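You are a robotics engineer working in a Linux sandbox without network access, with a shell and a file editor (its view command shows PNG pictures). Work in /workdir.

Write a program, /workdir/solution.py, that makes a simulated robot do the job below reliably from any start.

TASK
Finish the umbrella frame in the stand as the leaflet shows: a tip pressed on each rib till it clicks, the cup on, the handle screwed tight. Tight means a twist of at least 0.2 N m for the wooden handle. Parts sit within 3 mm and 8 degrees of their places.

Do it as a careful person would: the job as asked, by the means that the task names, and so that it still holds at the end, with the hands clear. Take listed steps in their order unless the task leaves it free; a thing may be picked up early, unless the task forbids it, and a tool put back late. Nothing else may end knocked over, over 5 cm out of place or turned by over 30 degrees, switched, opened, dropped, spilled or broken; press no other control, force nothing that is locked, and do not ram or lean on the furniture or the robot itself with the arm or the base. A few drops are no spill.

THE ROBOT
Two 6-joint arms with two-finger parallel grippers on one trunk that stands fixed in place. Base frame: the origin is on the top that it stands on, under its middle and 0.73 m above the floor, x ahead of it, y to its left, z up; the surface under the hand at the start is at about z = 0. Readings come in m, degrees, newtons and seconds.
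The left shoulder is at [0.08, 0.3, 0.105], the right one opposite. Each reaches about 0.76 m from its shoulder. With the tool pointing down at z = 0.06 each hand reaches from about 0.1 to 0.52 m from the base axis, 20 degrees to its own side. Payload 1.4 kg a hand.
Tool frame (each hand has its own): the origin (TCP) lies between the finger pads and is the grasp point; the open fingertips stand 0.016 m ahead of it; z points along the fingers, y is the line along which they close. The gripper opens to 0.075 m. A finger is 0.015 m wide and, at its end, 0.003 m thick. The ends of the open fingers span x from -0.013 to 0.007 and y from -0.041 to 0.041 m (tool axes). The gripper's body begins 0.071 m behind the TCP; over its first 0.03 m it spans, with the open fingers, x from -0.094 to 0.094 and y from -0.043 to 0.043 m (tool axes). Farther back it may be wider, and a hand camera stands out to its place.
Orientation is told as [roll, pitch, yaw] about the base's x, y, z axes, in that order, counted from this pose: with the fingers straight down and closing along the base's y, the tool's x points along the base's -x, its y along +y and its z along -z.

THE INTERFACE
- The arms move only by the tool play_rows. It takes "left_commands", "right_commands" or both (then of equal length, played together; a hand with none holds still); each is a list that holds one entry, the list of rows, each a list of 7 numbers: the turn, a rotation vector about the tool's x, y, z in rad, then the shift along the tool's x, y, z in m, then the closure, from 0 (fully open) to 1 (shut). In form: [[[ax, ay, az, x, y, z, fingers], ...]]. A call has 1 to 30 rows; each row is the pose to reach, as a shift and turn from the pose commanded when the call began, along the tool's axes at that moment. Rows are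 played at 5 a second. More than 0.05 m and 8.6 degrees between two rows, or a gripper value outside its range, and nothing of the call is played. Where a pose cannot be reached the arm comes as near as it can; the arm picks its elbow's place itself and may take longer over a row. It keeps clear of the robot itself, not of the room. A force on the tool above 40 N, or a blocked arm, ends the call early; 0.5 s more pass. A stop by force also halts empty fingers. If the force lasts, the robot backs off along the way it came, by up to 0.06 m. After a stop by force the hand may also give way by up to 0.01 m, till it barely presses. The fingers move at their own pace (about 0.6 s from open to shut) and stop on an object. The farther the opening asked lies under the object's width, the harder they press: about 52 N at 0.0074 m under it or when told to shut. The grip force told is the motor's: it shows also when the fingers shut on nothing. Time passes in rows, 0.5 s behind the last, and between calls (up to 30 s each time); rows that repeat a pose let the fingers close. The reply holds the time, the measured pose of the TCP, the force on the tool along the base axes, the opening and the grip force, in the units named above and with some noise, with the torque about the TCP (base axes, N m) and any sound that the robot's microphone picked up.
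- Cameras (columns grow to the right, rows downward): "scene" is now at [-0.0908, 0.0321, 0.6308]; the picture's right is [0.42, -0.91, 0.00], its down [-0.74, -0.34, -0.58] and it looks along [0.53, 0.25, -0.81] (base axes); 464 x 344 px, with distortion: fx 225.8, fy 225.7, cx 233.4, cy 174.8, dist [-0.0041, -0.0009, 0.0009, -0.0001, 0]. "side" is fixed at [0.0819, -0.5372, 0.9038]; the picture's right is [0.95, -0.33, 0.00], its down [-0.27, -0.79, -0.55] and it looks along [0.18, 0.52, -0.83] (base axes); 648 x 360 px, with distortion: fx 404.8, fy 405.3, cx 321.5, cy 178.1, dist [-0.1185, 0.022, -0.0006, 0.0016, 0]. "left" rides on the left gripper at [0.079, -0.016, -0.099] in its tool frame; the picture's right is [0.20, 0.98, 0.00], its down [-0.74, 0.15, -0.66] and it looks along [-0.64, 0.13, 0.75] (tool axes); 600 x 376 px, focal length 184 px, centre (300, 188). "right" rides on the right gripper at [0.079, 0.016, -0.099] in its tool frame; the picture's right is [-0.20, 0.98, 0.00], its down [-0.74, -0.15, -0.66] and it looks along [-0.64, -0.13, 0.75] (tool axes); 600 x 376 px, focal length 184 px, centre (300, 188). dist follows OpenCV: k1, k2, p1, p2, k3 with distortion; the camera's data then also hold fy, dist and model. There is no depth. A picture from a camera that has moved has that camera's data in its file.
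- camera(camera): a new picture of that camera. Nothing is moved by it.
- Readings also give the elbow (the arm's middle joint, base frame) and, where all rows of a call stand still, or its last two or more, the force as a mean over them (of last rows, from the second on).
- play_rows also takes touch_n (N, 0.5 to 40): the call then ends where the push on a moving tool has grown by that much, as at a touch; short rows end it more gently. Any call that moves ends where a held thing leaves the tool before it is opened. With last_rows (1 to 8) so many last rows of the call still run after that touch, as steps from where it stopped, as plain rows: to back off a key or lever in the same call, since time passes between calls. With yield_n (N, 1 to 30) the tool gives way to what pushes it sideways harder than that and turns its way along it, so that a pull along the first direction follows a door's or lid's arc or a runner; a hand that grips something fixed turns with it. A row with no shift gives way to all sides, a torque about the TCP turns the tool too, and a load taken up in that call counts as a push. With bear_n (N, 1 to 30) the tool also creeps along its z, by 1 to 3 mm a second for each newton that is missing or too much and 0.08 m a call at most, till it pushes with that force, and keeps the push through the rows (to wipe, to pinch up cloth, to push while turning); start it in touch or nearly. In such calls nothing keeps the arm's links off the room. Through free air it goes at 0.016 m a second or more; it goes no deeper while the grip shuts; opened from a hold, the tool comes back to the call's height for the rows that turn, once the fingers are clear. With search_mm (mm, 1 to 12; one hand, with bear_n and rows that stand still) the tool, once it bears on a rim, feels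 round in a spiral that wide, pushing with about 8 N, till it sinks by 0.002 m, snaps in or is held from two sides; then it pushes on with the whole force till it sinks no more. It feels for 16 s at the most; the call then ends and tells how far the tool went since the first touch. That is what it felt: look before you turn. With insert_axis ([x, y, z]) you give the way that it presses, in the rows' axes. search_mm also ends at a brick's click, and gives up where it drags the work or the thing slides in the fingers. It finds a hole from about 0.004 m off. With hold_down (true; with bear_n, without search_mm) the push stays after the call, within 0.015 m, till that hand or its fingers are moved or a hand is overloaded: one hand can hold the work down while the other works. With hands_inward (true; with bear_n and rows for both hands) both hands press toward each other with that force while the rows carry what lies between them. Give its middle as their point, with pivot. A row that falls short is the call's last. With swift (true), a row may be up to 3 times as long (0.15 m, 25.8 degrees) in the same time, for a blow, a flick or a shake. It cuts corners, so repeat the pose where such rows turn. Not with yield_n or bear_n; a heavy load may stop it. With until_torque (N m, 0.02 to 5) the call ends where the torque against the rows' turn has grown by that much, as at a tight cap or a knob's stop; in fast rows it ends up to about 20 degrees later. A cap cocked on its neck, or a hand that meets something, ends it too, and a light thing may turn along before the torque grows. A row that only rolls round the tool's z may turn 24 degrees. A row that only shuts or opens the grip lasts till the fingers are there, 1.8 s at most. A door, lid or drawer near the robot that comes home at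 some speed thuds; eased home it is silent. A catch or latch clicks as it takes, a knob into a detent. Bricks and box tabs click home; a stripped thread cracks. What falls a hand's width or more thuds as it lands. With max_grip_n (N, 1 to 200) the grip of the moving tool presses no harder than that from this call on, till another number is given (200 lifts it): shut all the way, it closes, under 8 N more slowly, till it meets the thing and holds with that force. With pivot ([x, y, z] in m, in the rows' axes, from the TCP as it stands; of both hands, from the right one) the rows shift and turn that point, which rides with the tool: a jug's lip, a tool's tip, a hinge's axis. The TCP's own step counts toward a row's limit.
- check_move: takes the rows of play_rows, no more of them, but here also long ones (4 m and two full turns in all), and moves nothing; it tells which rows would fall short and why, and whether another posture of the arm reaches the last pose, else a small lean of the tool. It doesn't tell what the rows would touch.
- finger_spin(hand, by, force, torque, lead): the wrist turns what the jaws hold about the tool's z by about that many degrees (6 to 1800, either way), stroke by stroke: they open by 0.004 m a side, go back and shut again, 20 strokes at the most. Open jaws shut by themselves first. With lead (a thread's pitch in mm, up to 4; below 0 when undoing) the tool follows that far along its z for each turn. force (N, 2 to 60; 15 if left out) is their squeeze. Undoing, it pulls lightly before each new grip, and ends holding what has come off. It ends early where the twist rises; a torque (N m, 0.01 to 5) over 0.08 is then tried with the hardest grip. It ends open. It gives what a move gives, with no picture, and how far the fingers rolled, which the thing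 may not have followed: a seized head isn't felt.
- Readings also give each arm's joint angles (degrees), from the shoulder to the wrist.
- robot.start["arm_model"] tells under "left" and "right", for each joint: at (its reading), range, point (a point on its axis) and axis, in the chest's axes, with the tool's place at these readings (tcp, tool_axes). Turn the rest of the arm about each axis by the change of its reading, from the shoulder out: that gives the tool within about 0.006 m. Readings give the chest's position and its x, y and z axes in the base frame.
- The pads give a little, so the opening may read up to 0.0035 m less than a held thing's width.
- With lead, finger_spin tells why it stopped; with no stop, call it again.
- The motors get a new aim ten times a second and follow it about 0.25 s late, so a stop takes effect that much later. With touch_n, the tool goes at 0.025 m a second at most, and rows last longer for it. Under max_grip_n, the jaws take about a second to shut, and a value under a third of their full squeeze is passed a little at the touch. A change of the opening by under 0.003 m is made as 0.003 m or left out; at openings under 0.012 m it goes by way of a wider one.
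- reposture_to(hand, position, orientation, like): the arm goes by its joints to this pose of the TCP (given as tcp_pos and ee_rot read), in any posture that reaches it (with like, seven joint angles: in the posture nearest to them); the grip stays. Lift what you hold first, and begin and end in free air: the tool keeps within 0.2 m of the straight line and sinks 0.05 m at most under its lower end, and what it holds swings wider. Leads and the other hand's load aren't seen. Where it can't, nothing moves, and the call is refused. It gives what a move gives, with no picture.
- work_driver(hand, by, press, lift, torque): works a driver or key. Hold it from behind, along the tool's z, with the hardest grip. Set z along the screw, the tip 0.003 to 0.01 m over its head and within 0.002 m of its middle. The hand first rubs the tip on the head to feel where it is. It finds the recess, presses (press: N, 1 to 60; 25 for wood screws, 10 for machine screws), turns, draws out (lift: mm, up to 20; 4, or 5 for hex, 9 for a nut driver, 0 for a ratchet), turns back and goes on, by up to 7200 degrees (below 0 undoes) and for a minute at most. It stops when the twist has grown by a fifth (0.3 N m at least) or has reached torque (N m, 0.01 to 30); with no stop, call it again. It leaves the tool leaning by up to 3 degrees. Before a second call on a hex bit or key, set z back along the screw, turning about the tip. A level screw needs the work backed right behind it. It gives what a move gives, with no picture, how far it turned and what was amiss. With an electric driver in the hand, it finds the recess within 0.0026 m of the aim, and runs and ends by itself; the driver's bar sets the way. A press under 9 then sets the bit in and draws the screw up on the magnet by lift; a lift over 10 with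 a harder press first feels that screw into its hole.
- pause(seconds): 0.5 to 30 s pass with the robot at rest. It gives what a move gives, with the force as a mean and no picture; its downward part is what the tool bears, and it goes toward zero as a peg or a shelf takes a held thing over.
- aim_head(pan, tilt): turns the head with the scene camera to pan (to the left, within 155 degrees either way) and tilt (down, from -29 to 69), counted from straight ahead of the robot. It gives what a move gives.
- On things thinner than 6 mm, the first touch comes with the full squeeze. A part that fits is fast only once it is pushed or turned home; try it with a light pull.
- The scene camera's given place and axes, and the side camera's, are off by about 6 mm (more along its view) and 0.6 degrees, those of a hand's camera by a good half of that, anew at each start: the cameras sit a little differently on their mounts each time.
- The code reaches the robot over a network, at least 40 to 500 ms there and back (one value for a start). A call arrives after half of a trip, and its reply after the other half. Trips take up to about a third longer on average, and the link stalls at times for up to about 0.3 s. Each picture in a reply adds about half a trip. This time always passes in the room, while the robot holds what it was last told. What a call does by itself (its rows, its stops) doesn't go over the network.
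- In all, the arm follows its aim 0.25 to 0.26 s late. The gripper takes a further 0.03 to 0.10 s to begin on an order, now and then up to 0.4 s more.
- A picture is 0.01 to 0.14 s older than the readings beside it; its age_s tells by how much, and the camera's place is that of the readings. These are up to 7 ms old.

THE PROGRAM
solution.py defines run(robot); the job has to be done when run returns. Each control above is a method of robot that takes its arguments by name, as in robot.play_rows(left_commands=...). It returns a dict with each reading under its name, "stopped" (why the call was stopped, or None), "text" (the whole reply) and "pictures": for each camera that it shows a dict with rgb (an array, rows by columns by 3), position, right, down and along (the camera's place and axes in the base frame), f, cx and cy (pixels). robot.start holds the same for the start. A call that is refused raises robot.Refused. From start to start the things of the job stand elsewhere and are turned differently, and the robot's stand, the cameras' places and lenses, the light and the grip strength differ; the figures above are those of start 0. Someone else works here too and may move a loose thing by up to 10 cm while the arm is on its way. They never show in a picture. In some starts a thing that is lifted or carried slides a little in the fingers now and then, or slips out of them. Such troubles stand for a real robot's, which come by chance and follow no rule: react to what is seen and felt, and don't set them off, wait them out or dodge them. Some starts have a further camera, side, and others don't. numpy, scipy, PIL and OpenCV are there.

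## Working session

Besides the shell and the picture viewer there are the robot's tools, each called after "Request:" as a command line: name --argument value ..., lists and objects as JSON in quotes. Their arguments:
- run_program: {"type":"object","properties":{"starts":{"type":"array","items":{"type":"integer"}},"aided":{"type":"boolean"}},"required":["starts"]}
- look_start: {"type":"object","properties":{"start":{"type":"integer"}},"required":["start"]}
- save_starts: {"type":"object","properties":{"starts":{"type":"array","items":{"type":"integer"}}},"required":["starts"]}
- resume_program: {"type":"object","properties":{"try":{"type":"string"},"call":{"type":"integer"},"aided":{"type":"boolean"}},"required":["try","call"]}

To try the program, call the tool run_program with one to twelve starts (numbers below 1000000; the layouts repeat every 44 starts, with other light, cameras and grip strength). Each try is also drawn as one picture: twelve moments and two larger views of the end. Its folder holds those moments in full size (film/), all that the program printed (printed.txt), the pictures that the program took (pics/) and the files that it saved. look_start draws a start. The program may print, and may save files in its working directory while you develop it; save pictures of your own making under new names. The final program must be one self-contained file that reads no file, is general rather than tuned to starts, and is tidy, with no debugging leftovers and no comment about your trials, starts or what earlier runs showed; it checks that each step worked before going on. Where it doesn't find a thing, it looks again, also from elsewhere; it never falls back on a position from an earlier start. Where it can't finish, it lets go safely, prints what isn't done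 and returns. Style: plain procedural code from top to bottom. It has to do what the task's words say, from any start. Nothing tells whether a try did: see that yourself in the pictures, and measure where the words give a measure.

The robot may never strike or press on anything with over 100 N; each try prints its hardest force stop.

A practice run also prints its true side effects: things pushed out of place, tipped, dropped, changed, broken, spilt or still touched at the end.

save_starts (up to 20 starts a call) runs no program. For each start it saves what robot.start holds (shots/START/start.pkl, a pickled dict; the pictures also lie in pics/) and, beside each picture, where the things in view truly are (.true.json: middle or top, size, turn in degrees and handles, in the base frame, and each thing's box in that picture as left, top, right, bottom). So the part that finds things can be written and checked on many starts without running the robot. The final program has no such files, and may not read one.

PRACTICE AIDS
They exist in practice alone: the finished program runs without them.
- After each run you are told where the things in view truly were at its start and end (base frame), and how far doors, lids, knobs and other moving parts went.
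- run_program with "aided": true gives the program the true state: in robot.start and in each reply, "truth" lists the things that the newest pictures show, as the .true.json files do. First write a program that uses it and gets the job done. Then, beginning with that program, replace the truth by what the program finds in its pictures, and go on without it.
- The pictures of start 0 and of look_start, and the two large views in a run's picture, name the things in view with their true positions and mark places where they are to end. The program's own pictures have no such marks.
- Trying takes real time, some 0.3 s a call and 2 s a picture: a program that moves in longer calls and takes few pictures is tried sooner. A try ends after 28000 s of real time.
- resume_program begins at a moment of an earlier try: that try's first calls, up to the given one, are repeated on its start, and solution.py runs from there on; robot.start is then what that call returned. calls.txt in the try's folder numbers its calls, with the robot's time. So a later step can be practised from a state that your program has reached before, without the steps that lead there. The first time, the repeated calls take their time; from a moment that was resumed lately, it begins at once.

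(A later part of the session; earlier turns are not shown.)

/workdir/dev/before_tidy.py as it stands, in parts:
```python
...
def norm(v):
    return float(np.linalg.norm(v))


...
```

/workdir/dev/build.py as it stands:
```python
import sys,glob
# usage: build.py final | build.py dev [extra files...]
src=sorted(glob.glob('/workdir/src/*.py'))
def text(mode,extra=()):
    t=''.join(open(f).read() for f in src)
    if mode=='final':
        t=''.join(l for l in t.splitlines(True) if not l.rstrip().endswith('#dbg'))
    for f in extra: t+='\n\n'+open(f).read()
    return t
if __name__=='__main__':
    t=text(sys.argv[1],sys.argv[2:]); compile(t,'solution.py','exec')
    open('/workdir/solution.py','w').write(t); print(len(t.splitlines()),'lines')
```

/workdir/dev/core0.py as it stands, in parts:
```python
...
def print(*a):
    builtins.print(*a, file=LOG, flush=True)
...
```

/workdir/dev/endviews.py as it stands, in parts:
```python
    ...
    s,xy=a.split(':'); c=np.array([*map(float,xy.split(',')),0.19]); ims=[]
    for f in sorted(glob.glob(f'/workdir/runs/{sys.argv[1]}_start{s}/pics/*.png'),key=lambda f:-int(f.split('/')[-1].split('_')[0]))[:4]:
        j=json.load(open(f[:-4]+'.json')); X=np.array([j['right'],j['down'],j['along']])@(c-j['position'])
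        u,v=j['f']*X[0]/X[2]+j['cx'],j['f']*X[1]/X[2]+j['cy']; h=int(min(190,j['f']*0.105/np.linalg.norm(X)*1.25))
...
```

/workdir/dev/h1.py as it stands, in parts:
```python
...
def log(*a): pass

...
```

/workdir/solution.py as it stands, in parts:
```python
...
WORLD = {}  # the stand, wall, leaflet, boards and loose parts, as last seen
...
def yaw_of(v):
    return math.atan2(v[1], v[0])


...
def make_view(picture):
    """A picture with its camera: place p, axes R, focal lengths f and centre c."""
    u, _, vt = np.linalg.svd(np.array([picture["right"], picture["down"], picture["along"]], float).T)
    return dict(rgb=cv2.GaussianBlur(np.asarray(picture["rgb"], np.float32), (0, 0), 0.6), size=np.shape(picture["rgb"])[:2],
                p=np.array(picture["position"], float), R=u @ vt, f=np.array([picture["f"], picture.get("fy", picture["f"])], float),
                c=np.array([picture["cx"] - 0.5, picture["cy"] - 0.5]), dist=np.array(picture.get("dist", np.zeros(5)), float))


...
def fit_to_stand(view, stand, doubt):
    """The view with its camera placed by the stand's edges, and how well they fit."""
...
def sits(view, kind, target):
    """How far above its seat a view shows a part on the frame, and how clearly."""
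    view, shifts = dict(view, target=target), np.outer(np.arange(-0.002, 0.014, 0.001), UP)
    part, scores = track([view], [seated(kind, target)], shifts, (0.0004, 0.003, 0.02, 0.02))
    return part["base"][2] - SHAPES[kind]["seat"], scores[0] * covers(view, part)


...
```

View /workdir/dev/a.png

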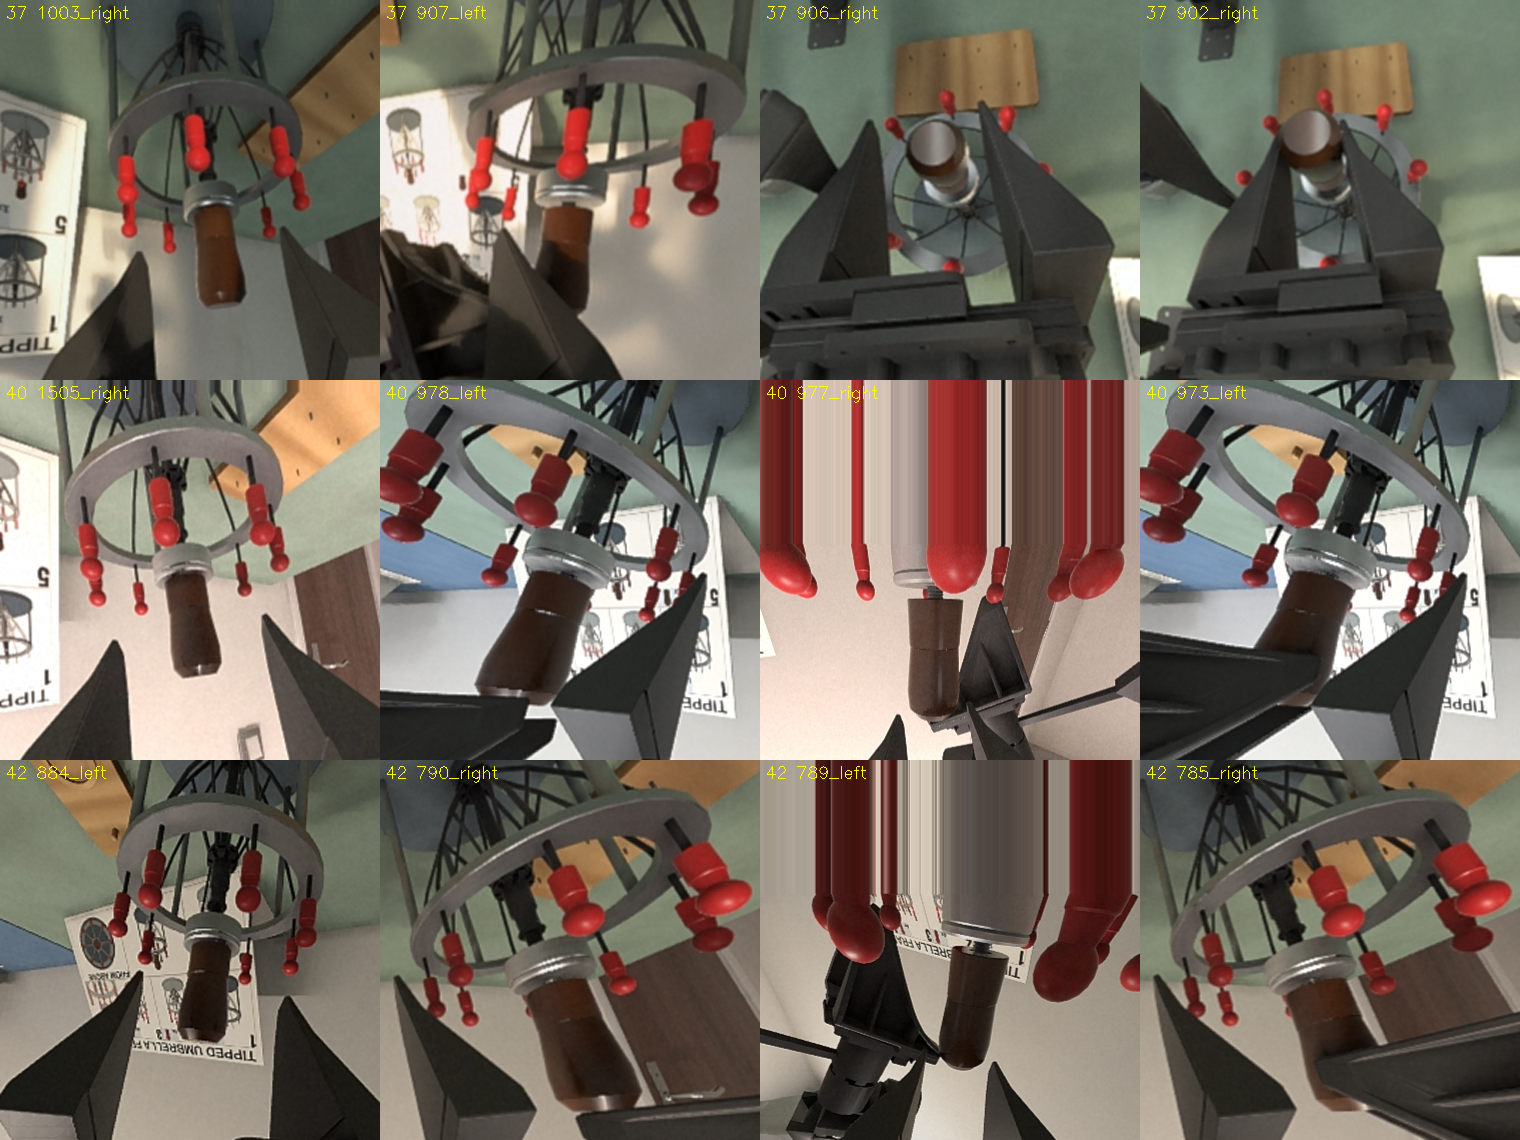

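```bash
cd /workdir; cat > dev/ribview.py <<'E'
# usage: ribview.py RUN start:x,y:ribx,riby ... : late hand pictures of one rib, with the place of its seated tip's ends marked
import sys, glob, json, numpy as np, cv2
rows=[]
for a in sys.argv[2:]:
    s,xy,rib=a.split(':'); c=np.array([*map(float,xy.split(',')),0.19]); r=np.array([*map(float,rib.split(',')),0.186]); ims=[]; last=None
    for f in sorted(glob.glob(f'/workdir/runs/{sys.argv[1]}_start{s}/pics/*.png'),key=lambda f:-int(f.split('/')[-1].split('_')[0])):
        j=json.load(open(f[:-4]+'.json')); A=np.array([j['right'],j['down'],j['along']]); p=np.array(j['position'])
        def uv(w): X=A@(w-p); return np.array([j['f']*X[0]/X[2]+j['cx'],j['f']*X[1]/X[2]+j['cy']]),X[2]
        m,z=uv(r); d=np.linalg.norm(r-p)
        if z<0.03 or d>0.25 or not(20<m[0]<580 and 20<m[1]<356) or (last is not None and np.linalg.norm(p-last)<0.03): continue
        last=p; h=int(j['f']*0.06/z); k=190/h
        im=cv2.resize(cv2.getRectSubPix(cv2.imread(f),(2*h,2*h),(float(m[0]),float(m[1]))),(380,380),interpolation=cv2.INTER_CUBIC)
        cv2.circle(im,(190,190),45,(0,255,255),1)
        cv2.putText(im,s+' '+f.split('/')[-1][:-4],(5,18),0,0.55,(0,255,255),1); ims.append(im)
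        if len(ims)==4: break
    rows.append(np.hstack(ims))
cv2.imwrite('/workdir/dev/a.png',np.vstack(rows))
E
python3 dev/ribview.py 057 37:0.285,-0.082:0.345,-0.085 40:0.386,0.019:0.427,-0.024 42:0.337,0.07:0.379,0.028
for s in 34 35 36 37 38 39 40 41 42 43; do echo "$s aim_head: $(grep aim_head runs/057_start$s/calls.txt | cut -d' ' -f1,2 | tr '\n' ';') reposture $(grep -c reposture runs/057_start$s/calls.txt); screw calls $(grep camera runs/057_start$s/calls.txt | tail -n 2 | cut -d' ' -f1 | tr '\n' ' ')"; done; awk 'NR>914{print $4}' runs/057_start40/calls.txt | cut -c1 | tr -d '\n'; echo
```

```text
34 aim_head: 9 13.5;47 57.2; reposture 7; screw calls 528 619 
35 aim_head: 9 13.2;47 56.9; reposture 7; screw calls 661 758 
36 aim_head: 9 14.4;47 61.8; reposture 9; screw calls 819 917 
37 aim_head: 9 14.5;47 62.7; reposture 11; screw calls 847 940 
38 aim_head: 9 14.3;47 63.8; reposture 9; screw calls 602 693 
39 aim_head: 9 14.6;47 64.3;449 795.0; reposture 9; screw calls 634 731 
40 aim_head: 9 14.2;47 62.4;171 281.7; reposture 27; screw calls 915 1436 
41 aim_head: 9 14.4;47 63.9; reposture 5; screw calls 692 783 
42 aim_head: 9 12.7;47 54.4;430 749.2; reposture 7; screw calls 733 824 
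43 aim_head: 9 12.8;41 49.0;588 940.1; reposture 9; screw calls 641 732 
ccpcppppppppppppppppppppppppppppppppppppprppppppppppppppppppppppppppppppppppppppprppppppppppppppppppppppppppppppppppprpppppppppppppppppppppppppppppppppprpppppppppppppppppppppppppppppppppprppppppppppppppppppppppppppppppppppprpppppppppppppppppppppppppppppppppprppppppppppppppppppppppppppppppppppprppppppppppppppppppppppppppppppppppprppppppppppppppppppppppppppppprppppppppppppppppppppppppppppppppppprpppppppppppppppppppppppppppppppppprppppppppppppppppppppppppppppppppppprppppppppppppppppppppppppppppppppppprpppppppppppprppppccp
```

View /workdir/dev/a.png

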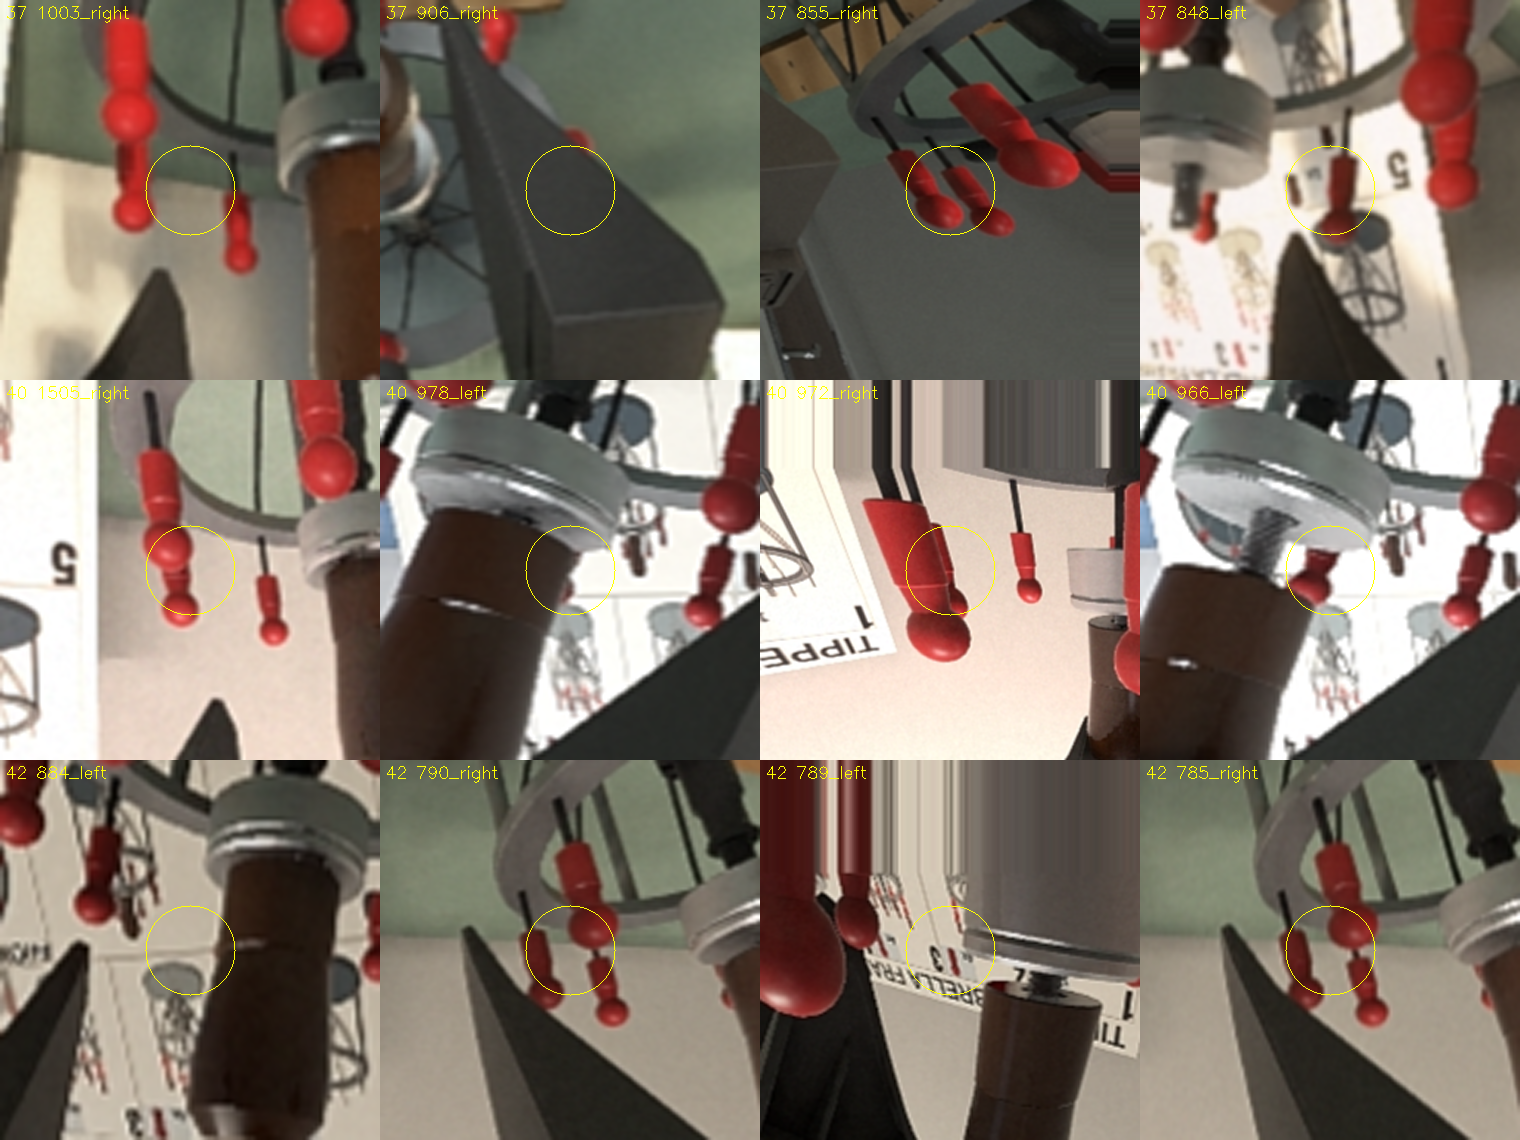

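```bash
cd /workdir; cat > dev/callpics.py <<'E'
# usage: callpics.py RUN_start from to [max] : the pictures taken by these calls
import sys, glob, numpy as np, cv2
d='/workdir/runs/'+sys.argv[1]; a,b=int(sys.argv[2]),int(sys.argv[3]); most=int(sys.argv[4]) if len(sys.argv)>4 else 12
calls=[l.split() for l in open(d+'/calls.txt')]
cams=[c for c in calls if c[3]=='camera']
pics=sorted((f for f in glob.glob(d+'/pics/*.png') if not f.split('/')[-1].startswith('000_')),key=lambda f:int(f.split('/')[-1].split('_')[0]))
assert len(cams)==len(pics),(len(cams),len(pics))
sel=[(c,f) for c,f in zip(cams,pics) if a<=int(c[0])<=b][-most:]; ims=[]
for c,f in sel:
    im=cv2.resize(cv2.imread(f),(480,300),interpolation=cv2.INTER_AREA); cv2.putText(im,f'{c[0]} {c[1]}s {f.split("_")[-1][:-4]}',(5,18),0,0.55,(0,255,255),2); ims.append(im)
ims+=[ims[0]*0]*(-len(ims)%3)
cv2.imwrite('/workdir/dev/'+(sys.argv[5] if len(sys.argv)>5 else 'a')+'.png',np.vstack([np.hstack(ims[i:i+3]) for i in range(0,len(ims),3)]))
E
cat > dev/tipheight.py <<'E'
import sys, json; sys.path.insert(0,'/workdir')
from solution import *
from PIL import Image
for s,stand,rib,names in ((37,(0.285,-0.082),(0.345,-0.085),['1003_right','848_left']),(40,(0.386,0.019),(0.427,-0.024),['1505_right']),(42,(0.337,0.07),(0.379,0.028),['790_right','785_right'])):
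    st=np.array([*stand,0.]); a=yaw_of(np.array([*rib,0.])-st); k=round(a/(math.pi/4))
    WORLD.update(stand=st,turn=a-k*math.pi/4,table={},boards=[],parts=[],tipped=set(range(8)),doubt=0); WORLD['on stud']=['cup','handle']
    for n in names:
        f=f'/workdir/runs/057_start{s}/pics/{n}'; j=json.load(open(f+'.json')); j['rgb']=np.array(Image.open(f+'.png').convert('RGB'))
        v=dict(make_view(j),camera=n.split('_')[1],arms=np.array([[9,9,9,.01]]),hands={})
        v,sc=fit_to_stand(v,st,(0.012,0.06)); v,sc=fit_to_stand(v,st,(0.003,0.012))
        print(s,n,'fit %.2f'%sc,'missing rib',k%8,[(r,round(1000*h,1),round(c,2)) for r in range(8) for h,c in [sits(v,'tip',r)]])
E
python3 dev/tipheight.py 2>&1 | sed 's/np.float64//g' | tail; python3 dev/callpics.py 057_start39 415 470 9 a; python3 dev/callpics.py 057_start42 395 450 9 b; for s in 39 42 43 40; do echo $s; awk '{c=substr($4,1,1); if($4=="check_move")c="k"; printf "%s", c; if(NR%50==0) printf " %d\n", NR}' runs/057_start$s/calls.txt | head -n 19; echo; done
```

```text
37 1003_right fit 0.23 missing rib 0 [(0, (0.2), 0.48), (1, (0.0), 0.0), (2, (0.7), 0.35), (3, (0.5), 0.41), (4, (1.0), 0.43), (5, (0.8), 0.45), (6, (0.2), 0.44), (7, (0.3), 0.62)]
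37 848_left fit 0.15 missing rib 0 [(0, (4.9), 0.39), (1, (4.8), 0.37), (2, (3.7), 0.44), (3, (2.0), 0.28), (4, (0.6), 0.41), (5, (0.2), 0.42), (6, (0.3), 0.35), (7, (0.0), 0.0)]
40 1505_right fit 0.36 missing rib 7 [(0, (0.5), 0.64), (1, (0.0), 0.0), (2, (0.5), 0.58), (3, (0.4), 0.64), (4, (0.6), 0.53), (5, (0.7), 0.45), (6, (0.8), 0.56), (7, (0.4), 0.7)]
42 790_right fit 0.28 missing rib 7 [(0, (0.4), 0.63), (1, (0.3), 0.07), (2, (0.8), 0.48), (3, (0.3), 0.45), (4, (0.5), 0.5), (5, (0.8), 0.54), (6, (0.5), 0.51), (7, (0.7), 0.51)]
42 785_right fit 0.29 missing rib 7 [(0, (0.3), 0.59), (1, (0.2), 0.09), (2, (0.8), 0.46), (3, (0.3), 0.46), (4, (0.5), 0.51), (5, (0.9), 0.56), (6, (0.4), 0.54), (7, (0.6), 0.5)]
39
ppcpppcpacrkpckpckpckpckpckprkpckpckpckpckpckpackp 50
ckpcpkpcppppcpppkppkpccpppccppppcckppcckpppppcckpc 100
kpcpkpcppppcpppkppkpccppccppppcckpppppcckpckpcpkpc 150
pppppcpppkpkppkpccpccpccppppcckpppppcckpckpcpkpcpp 200
pcpppkpkppkpccpppppccppppcckpppppcckpckpcpkpcppppp 250
pppcpppkpkppkpccppppppccpppppccppppcckpppppccrkpck 300
pcpkpcpppppppcppppppcppprkpkppkpccpppppccppccppppc 350
ckpppppcckppkpckppkppcpkppkppcpppppcpppkppkpccpppc 400
cppppcckpppppcckpkpckpcpkpcppppppppcppprkpckpckpac 450
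kpckpcpkpcpppppcpppkpppppppkpckpcpkpcpppppcpppkppr 500
kpccpppccppppcckppcckpppppccrkprkpckpkppcpkppkpcpp 550
pppppcpppkppkpccppccppccpppppccpppcckpkpckpcpkpcpp 600
pppcpppkppkpcccpppppcccppppccpppcckpkppppppppppppp 650
pppppppppppppppppppppppppppppppppppppppppppppppppp 700
ppppppppppppppppppppppppprppppckp
42
ppcpppcpacrkpckpckpckpckpckprkpckpckpckpckpckpackp 50
ckpcpkpcpppcpppkppkpccpppppccppppcckpppppcckpckpcp 100
kpcpppcpppkppccpppccppppcckpppppcckpckpcpkpcpppcpp 150
pkppkpccppccpccppppcckpppppcckpckpcpkpcpppcpppkppc 200
cpccpccppppcckpppppcckpckpcpkpcppppppcpppkppkpccpc 250
cppppcckpppppcckpkpckpkppcpkpkpcppppcppppcppppcppp 300
pkpckppkppcpkppkpcppppcppppcppppkpkppckppkpcpkpkpp 350
cpkpckppkpcpkpkppcppppcppppcppppcppkppkpckpcpkpkpp 400
ppppppppppkppkpckpckpckpkpckpackppckppkpcpkpcppppp 450
cpppkppkpccppccppppcckpppppccrkpckppcpkpcppppppppc 500
pppkpprkpccppppppccppppccppccppccpccppppcckppcckpp 550
cckppcckppccpppcckpkppkpccppppkpppppcckpkpckpckpkp 600
cpppppcpppkppkpccppppccppccppppcckpppppccrkprkpckp 650
cpkpcppppppcpppkppkpccppccpppppccpppcckpkpckpcpkpc 700
pppppcpppkppkpcccppcccppppccpppcckpkpppppppppppppp 750
pppppppppppppppppppppppppppppppppppppppppppppppppp 800
pppppppppppppppppprppppckp
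43
ppcpppcpacrkpckpckpckprkpckpckpckpckpckpackppckpcp 50
kpcppppcpppppcppppcpppkppkpccppppppccpppppccppppcc 100
kppcckppcckppcckpppppcckpkpckpckpckpcpkpcppppcpppk 150
ppkpccpppppccppccppppcckpppppcckpkpckpcpkpcpppcppp 200
kppkpccppppppccpppppccppppcckppcckppcckpppppcckpkp 250
ckppkpcpkpkppcppppcpppkppkpccpppppccppccppppcckppp 300
ppcckpckpcpkpcppppppppcpppkppkpccpppppccppppcckppp 350
ppccrkpckpcpkpcppppppcpppkppccppccppppcckppcckpppp 400
pccrkpckpcpkpcpppppcpppkppccppppppccppppcckpppppcc 450
rkpckpcpkpcppppppppcpppppppppcppprkpkppkpccppppppc 500
cppccppppcckpppppccrkprkpckpcpkpcpppppcpppkppkpccp 550
pccppppccpppppccpppcckpckpckpckpckpkpackpckpcpkpcp 600
ppppppcppppppcpppkppkpcccppcccppppccpppcckpkpppppp 650
pppppppppppppppppppppppppppppppppppppppppppppppppp 700
pppppppppppppppppppppppppprppppckp
40
ppcpppcpacrkpckpckpckpckpckprkpckpckpckpckpckpackp 50
ckpcpkpcpppcpppkppkpccpppppccppccppppcckpppppcckpc 100
kpcpkpcpppcpppkppccpccpppccppppcckpppppcckpckpcpkp 150
cpppcppprkpckpckprkpackpckpcpkpcppppcpppkppkpccppp 200
pccppppcckpppppcckpckpcpkpcpppcpppkppkpccpppppccpp 250
ppcckpppppcckpckpcpkpcppppppcpppkppkpccppppccpppcc 300
ppppcckpppppccrkprkpckpcpkpcppppppcpppkppkpccppppc 350
cpppppcckppcckpppppccrkpckpcpkpcpppppcpppkpprkpccp 400
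ppccppppcckpppppcckpkpckpkpcpkppppppppppkpkpckpcpk 450
ppppppppppkpckpcpkpppppppppppkpkpckpkpcpkppppppppp 500
pkpkpckpcpkppppppppppkpckpcpkppppppppppkpckpcpkppp 550
ppppppkpckpcpkpppppppppppkpckpcpkppppppppppkpkpckp 600
kpcpkppppppppppppkpkpckpcpkpppppppppkpkpckpkpcpkpc 650
ppppppcppppppcppppppcppkpckpkpcpkpcpppppcppppppcpp 700
ppppcpppprkprkpckpkpcpkpcpppppppcpppkpppppppkpckpc 750
pkpcppppppppcpppkppkpccpppppccppppcckpppppccrkpckp 800
cpkpcppppppppcppprkpkppkpccpppppccpppppccpppcckpck 850
pcpkpcppppppppcpppppcpppppppcpppkppcccppppppcccppp 900
pcccppppccpppcckpkpppppppppppppppppppppppppppppppp 950
```

View /workdir/dev/a.png

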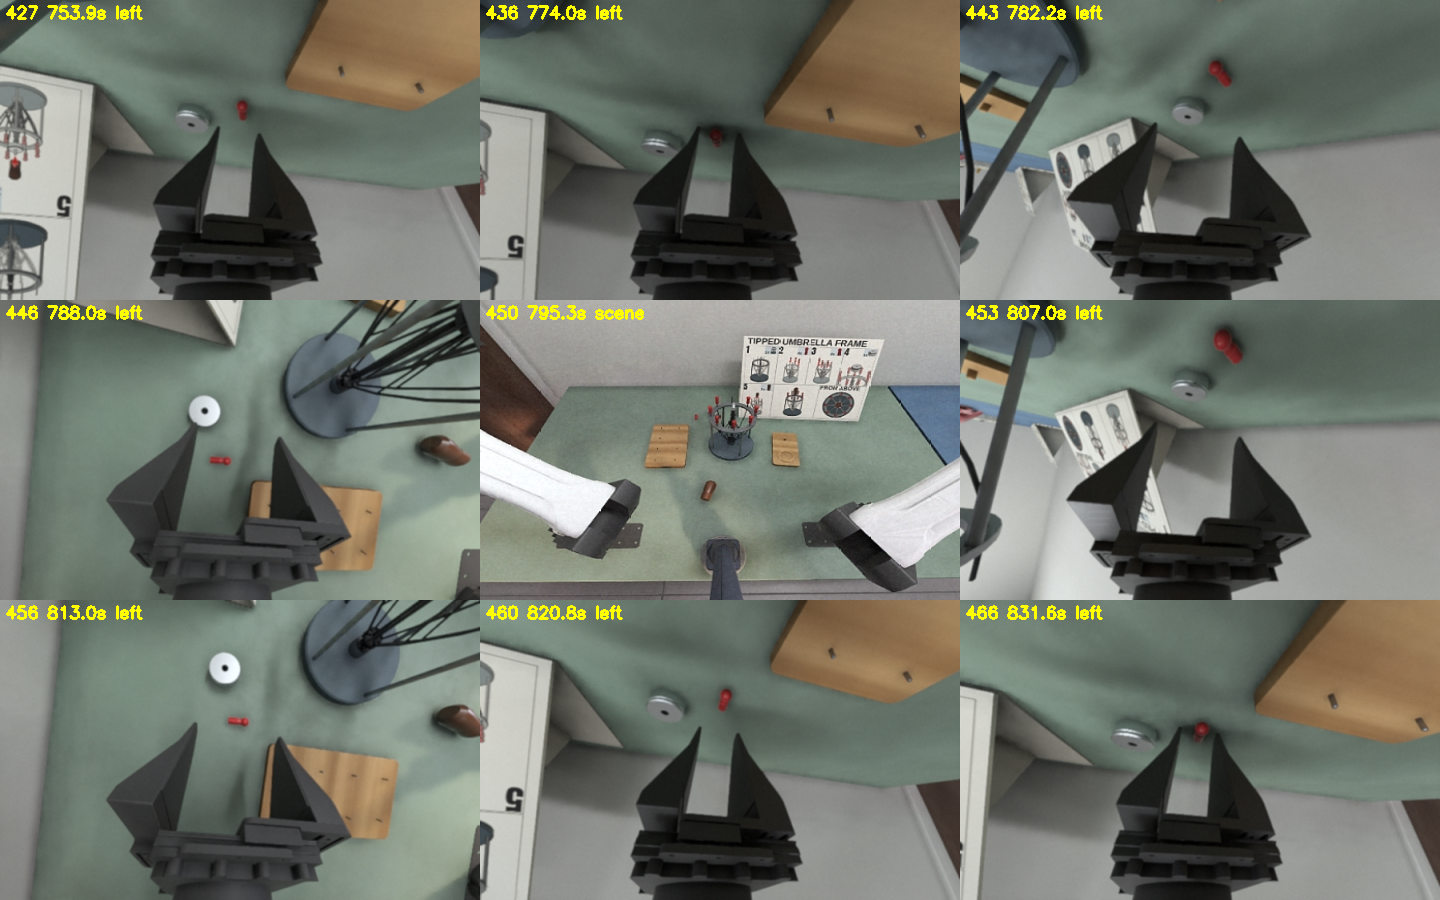

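View /workdir/dev/b.png

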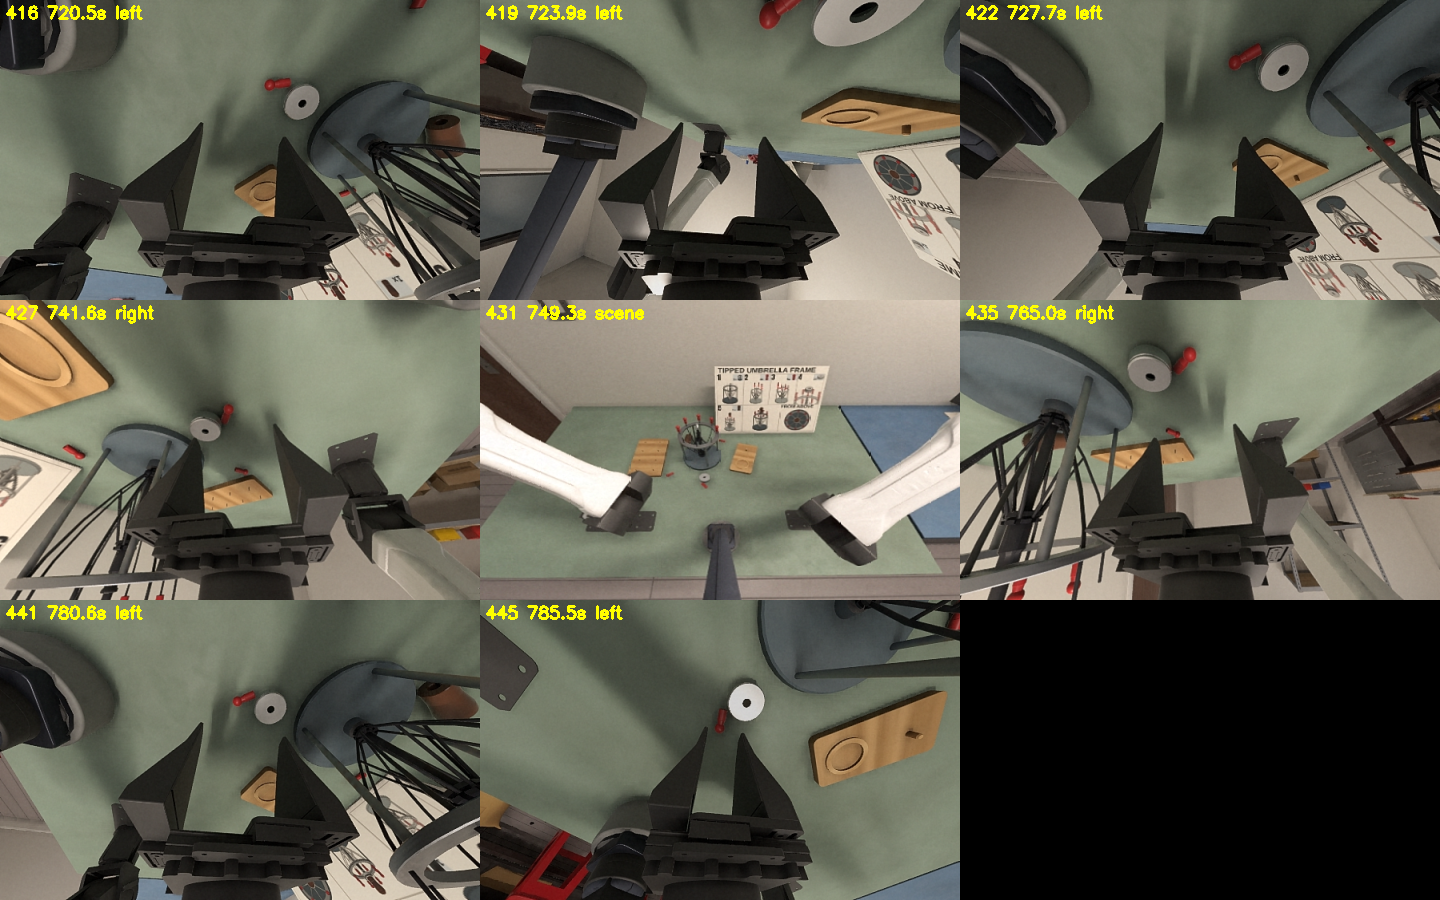

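```bash
cd /workdir; python3 dev/callpics.py 057_start40 405 790 60 a; python3 - <<'E'
import cv2,numpy as np
im=cv2.imread('/workdir/dev/a.png'); t=[im[r:r+300,c:c+480] for r in range(0,im.shape[0],300) for c in range(0,1440,480)]; print(len(t))
t=[x for x in t if x.any()]; idx=np.linspace(0,len(t)-1,16).astype(int); t=[cv2.resize(t[i],(400,250),interpolation=cv2.INTER_AREA) for i in idx]
cv2.imwrite('/workdir/dev/a.png',np.vstack([np.hstack(t[i:i+4]) for i in range(0,16,4)]))
E
python3 dev/callpics.py 057_start43 570 602 6 b; python3 dev/callpics.py 057_start40 148 178 6 c; python3 -c "
import cv2,numpy as np
cv2.imwrite('/workdir/dev/b.png',np.vstack([cv2.imread('/workdir/dev/b.png'),cv2.imread('/workdir/dev/c.png')]))"; sed -n 700,720p runs/057_start40/calls.txt | tr '\n' ';'
```

```text
54
700 1348.5 s play_rows;701 1351.6 s play_rows;702 1353.3 s play_rows;703 1355.1 s play_rows;704 1356.8 s play_rows;705 1357.0 s camera;706 1358.3 s play_rows;707 1359.9 s play_rows;708 1361.2 s play_rows;709 1362.5 s play_rows;710 1364.2 s reposture_to;711 1364.4 s check_move;712 1369.3 s play_rows;713 1370.2 s reposture_to;714 1370.5 s check_move;715 1375.1 s play_rows;716 1375.3 s camera;717 1375.6 s check_move;718 1380.5 s play_rows;719 1380.8 s check_move;720 1385.9 s play_rows;
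```

View /workdir/dev/a.png

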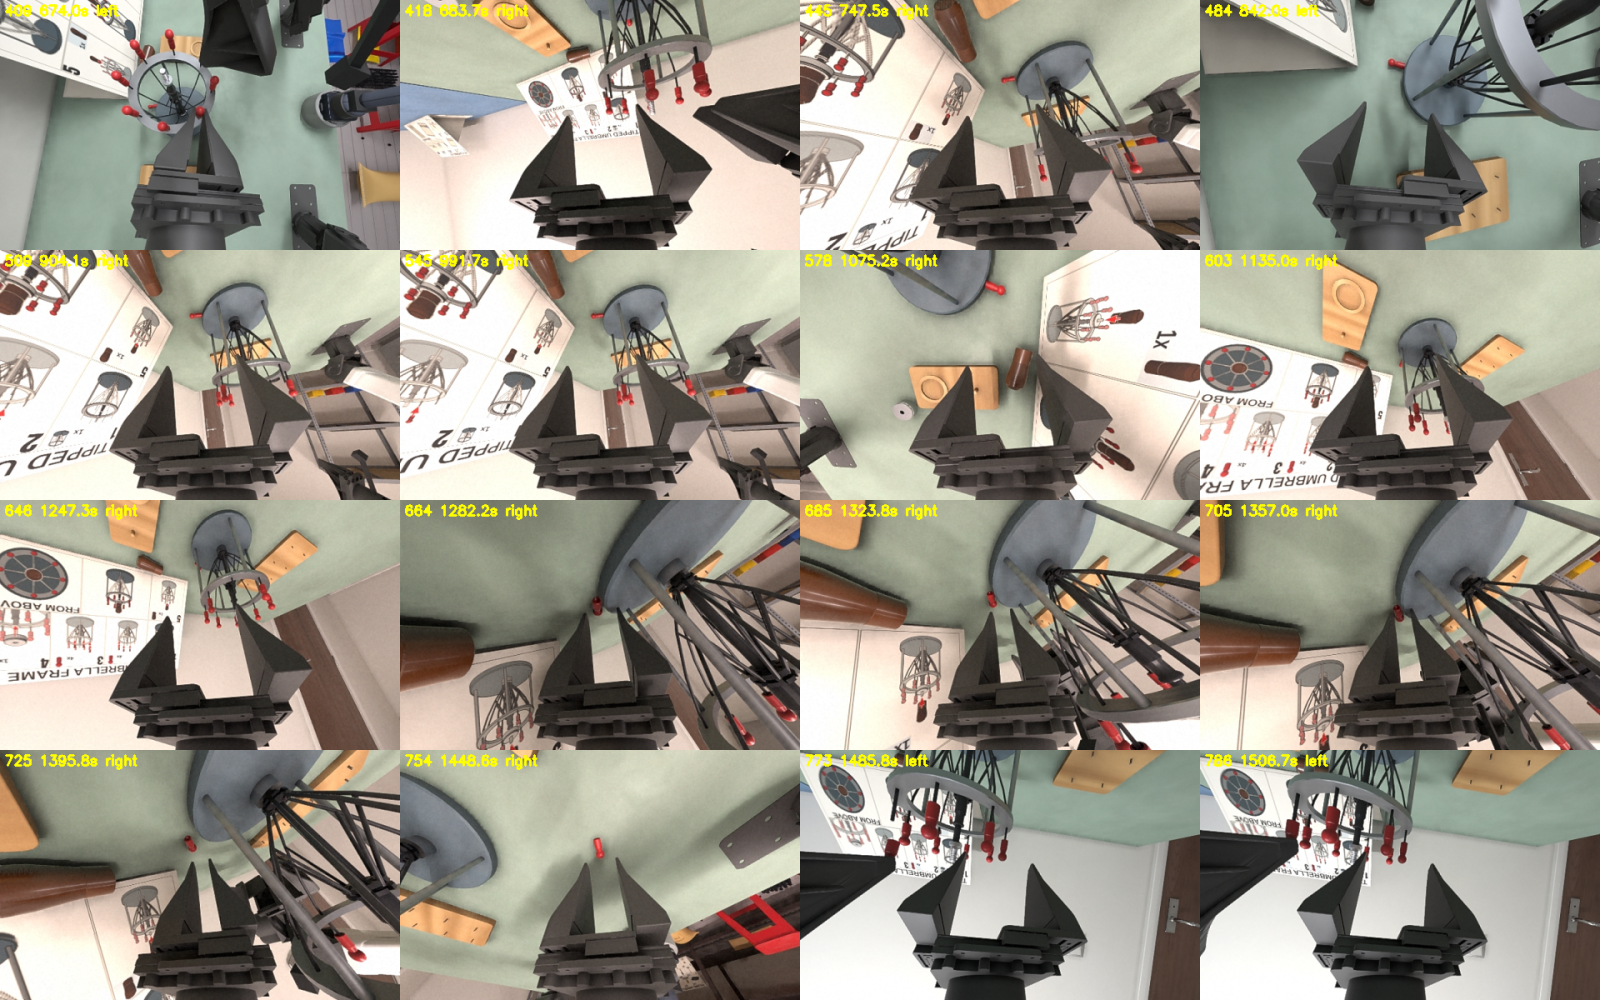

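View /workdir/dev/b.png

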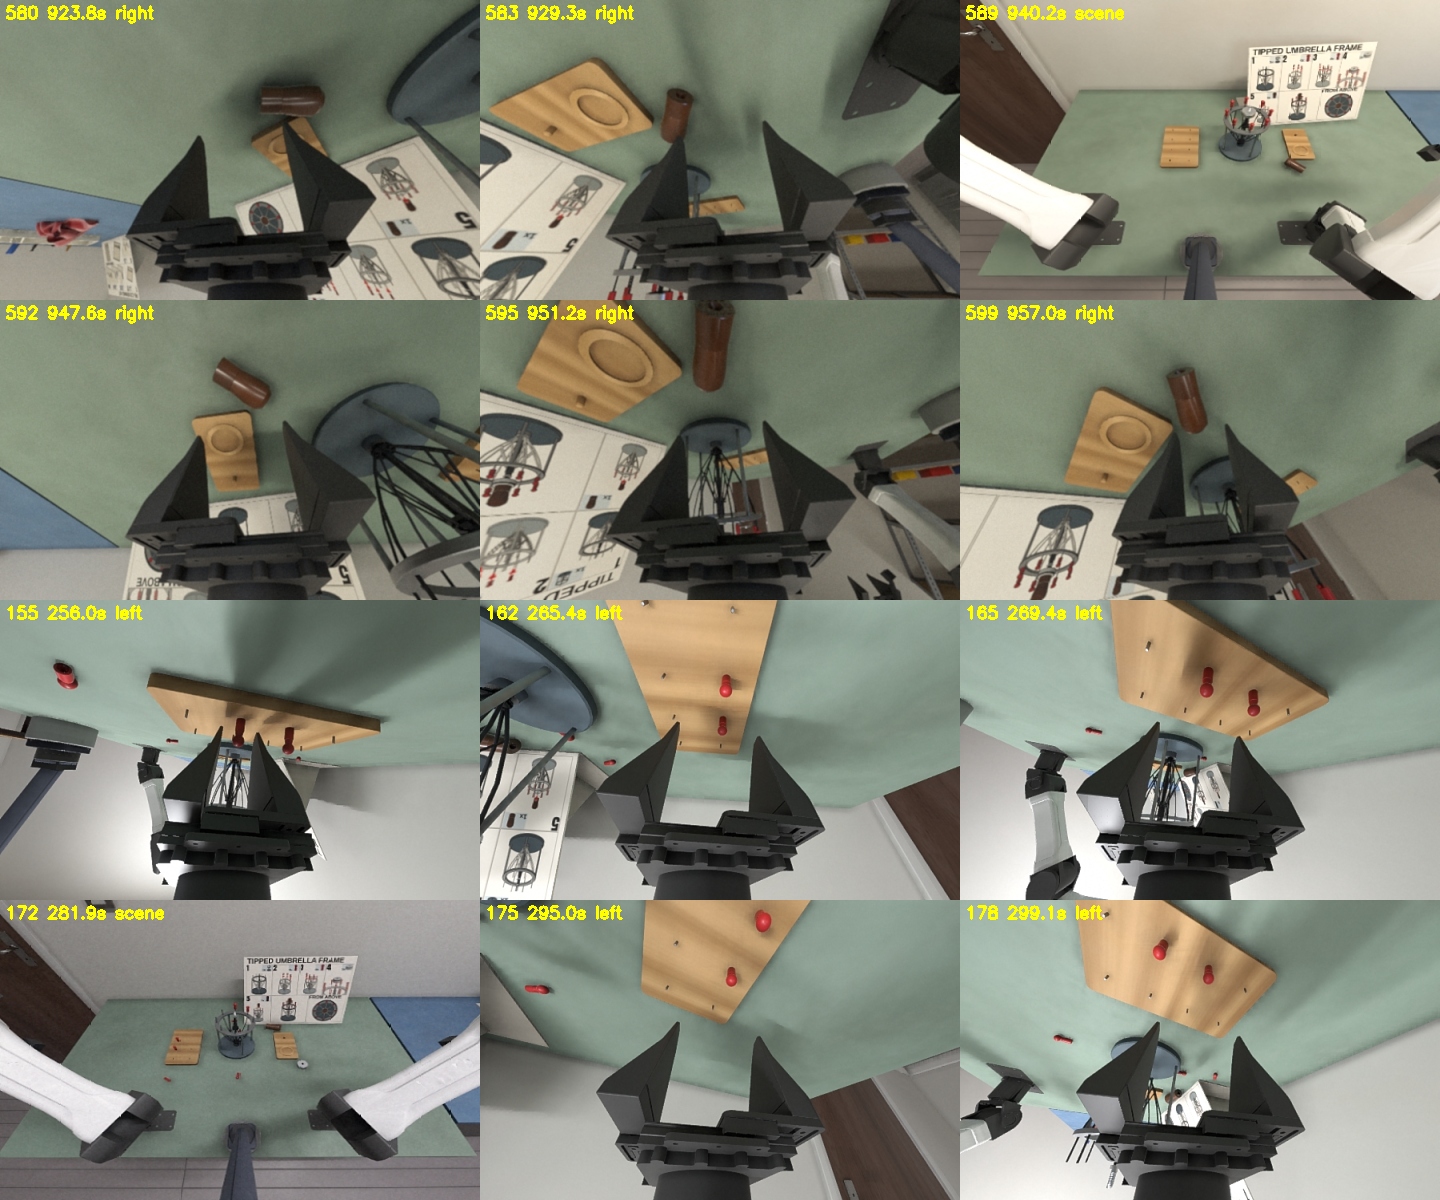

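```bash
cd /workdir; python3 dev/build.py dev; python3 - <<'E'
import re,glob,numpy as np
rows=[]
for f in sorted(glob.glob('/workdir/runs/05[23]_start*/log.txt')):
    t=open(f).read(); s=[float(m[2]) for m in re.finditer(r'stroke (-?\d+) (-?[\d.]+)',t)]; side=re.findall(r'SCREW (\w+) (\d+)',t)
    st=len(re.findall(r'      step',t))
    if s: rows.append((f.split('/')[-2],side[-1],len(s),st,round(np.median(s),2),max(s[:-2])))
for r in rows: print(*r)
E
```

```text
2347 lines
052_start44 ('left', '35') 15 5 0.08 0.12
052_start74 ('left', '35') 16 6 0.08 0.11
052_start76 ('right', '40') 15 3 0.08 0.13
052_start77 ('right', '45') 16 6 0.08 0.12
052_start88 ('left', '35') 16 5 0.06 0.12
052_start90 ('right', '45') 15 5 0.08 0.13
052_start91 ('right', '40') 16 362 -0.08 0.08
052_start92 ('left', '40') 15 91 0.07 0.11
052_start93 ('left', '40') 15 5 0.07 0.12
052_start94 ('right', '45') 16 354 -0.08 0.11
052_start95 ('left', '35') 15 6 0.08 0.12
052_start96 ('left', '40') 15 119 0.07 0.13
053_start100 ('left', '35') 16 7 0.08 0.13
053_start101 ('right', '40') 15 5 0.08 0.12
053_start102 ('right', '40') 15 33 0.09 0.13
053_start103 ('right', '40') 16 6 0.06 0.11
053_start104 ('right', '35') 16 6 0.07 0.12
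053_start105 ('left', '35') 16 7 0.07 0.13
053_start106 ('right', '40') 15 8 0.09 0.13
053_start107 ('right', '40') 15 6 0.09 0.11
053_start108 ('right', '40') 15 7 0.08 0.1
053_start97 ('left', '40') 15 5 0.08 0.12
053_start98 ('left', '40') 16 193 0.05 0.1
053_start99 ('right', '40') 15 36 0.07 0.1
```

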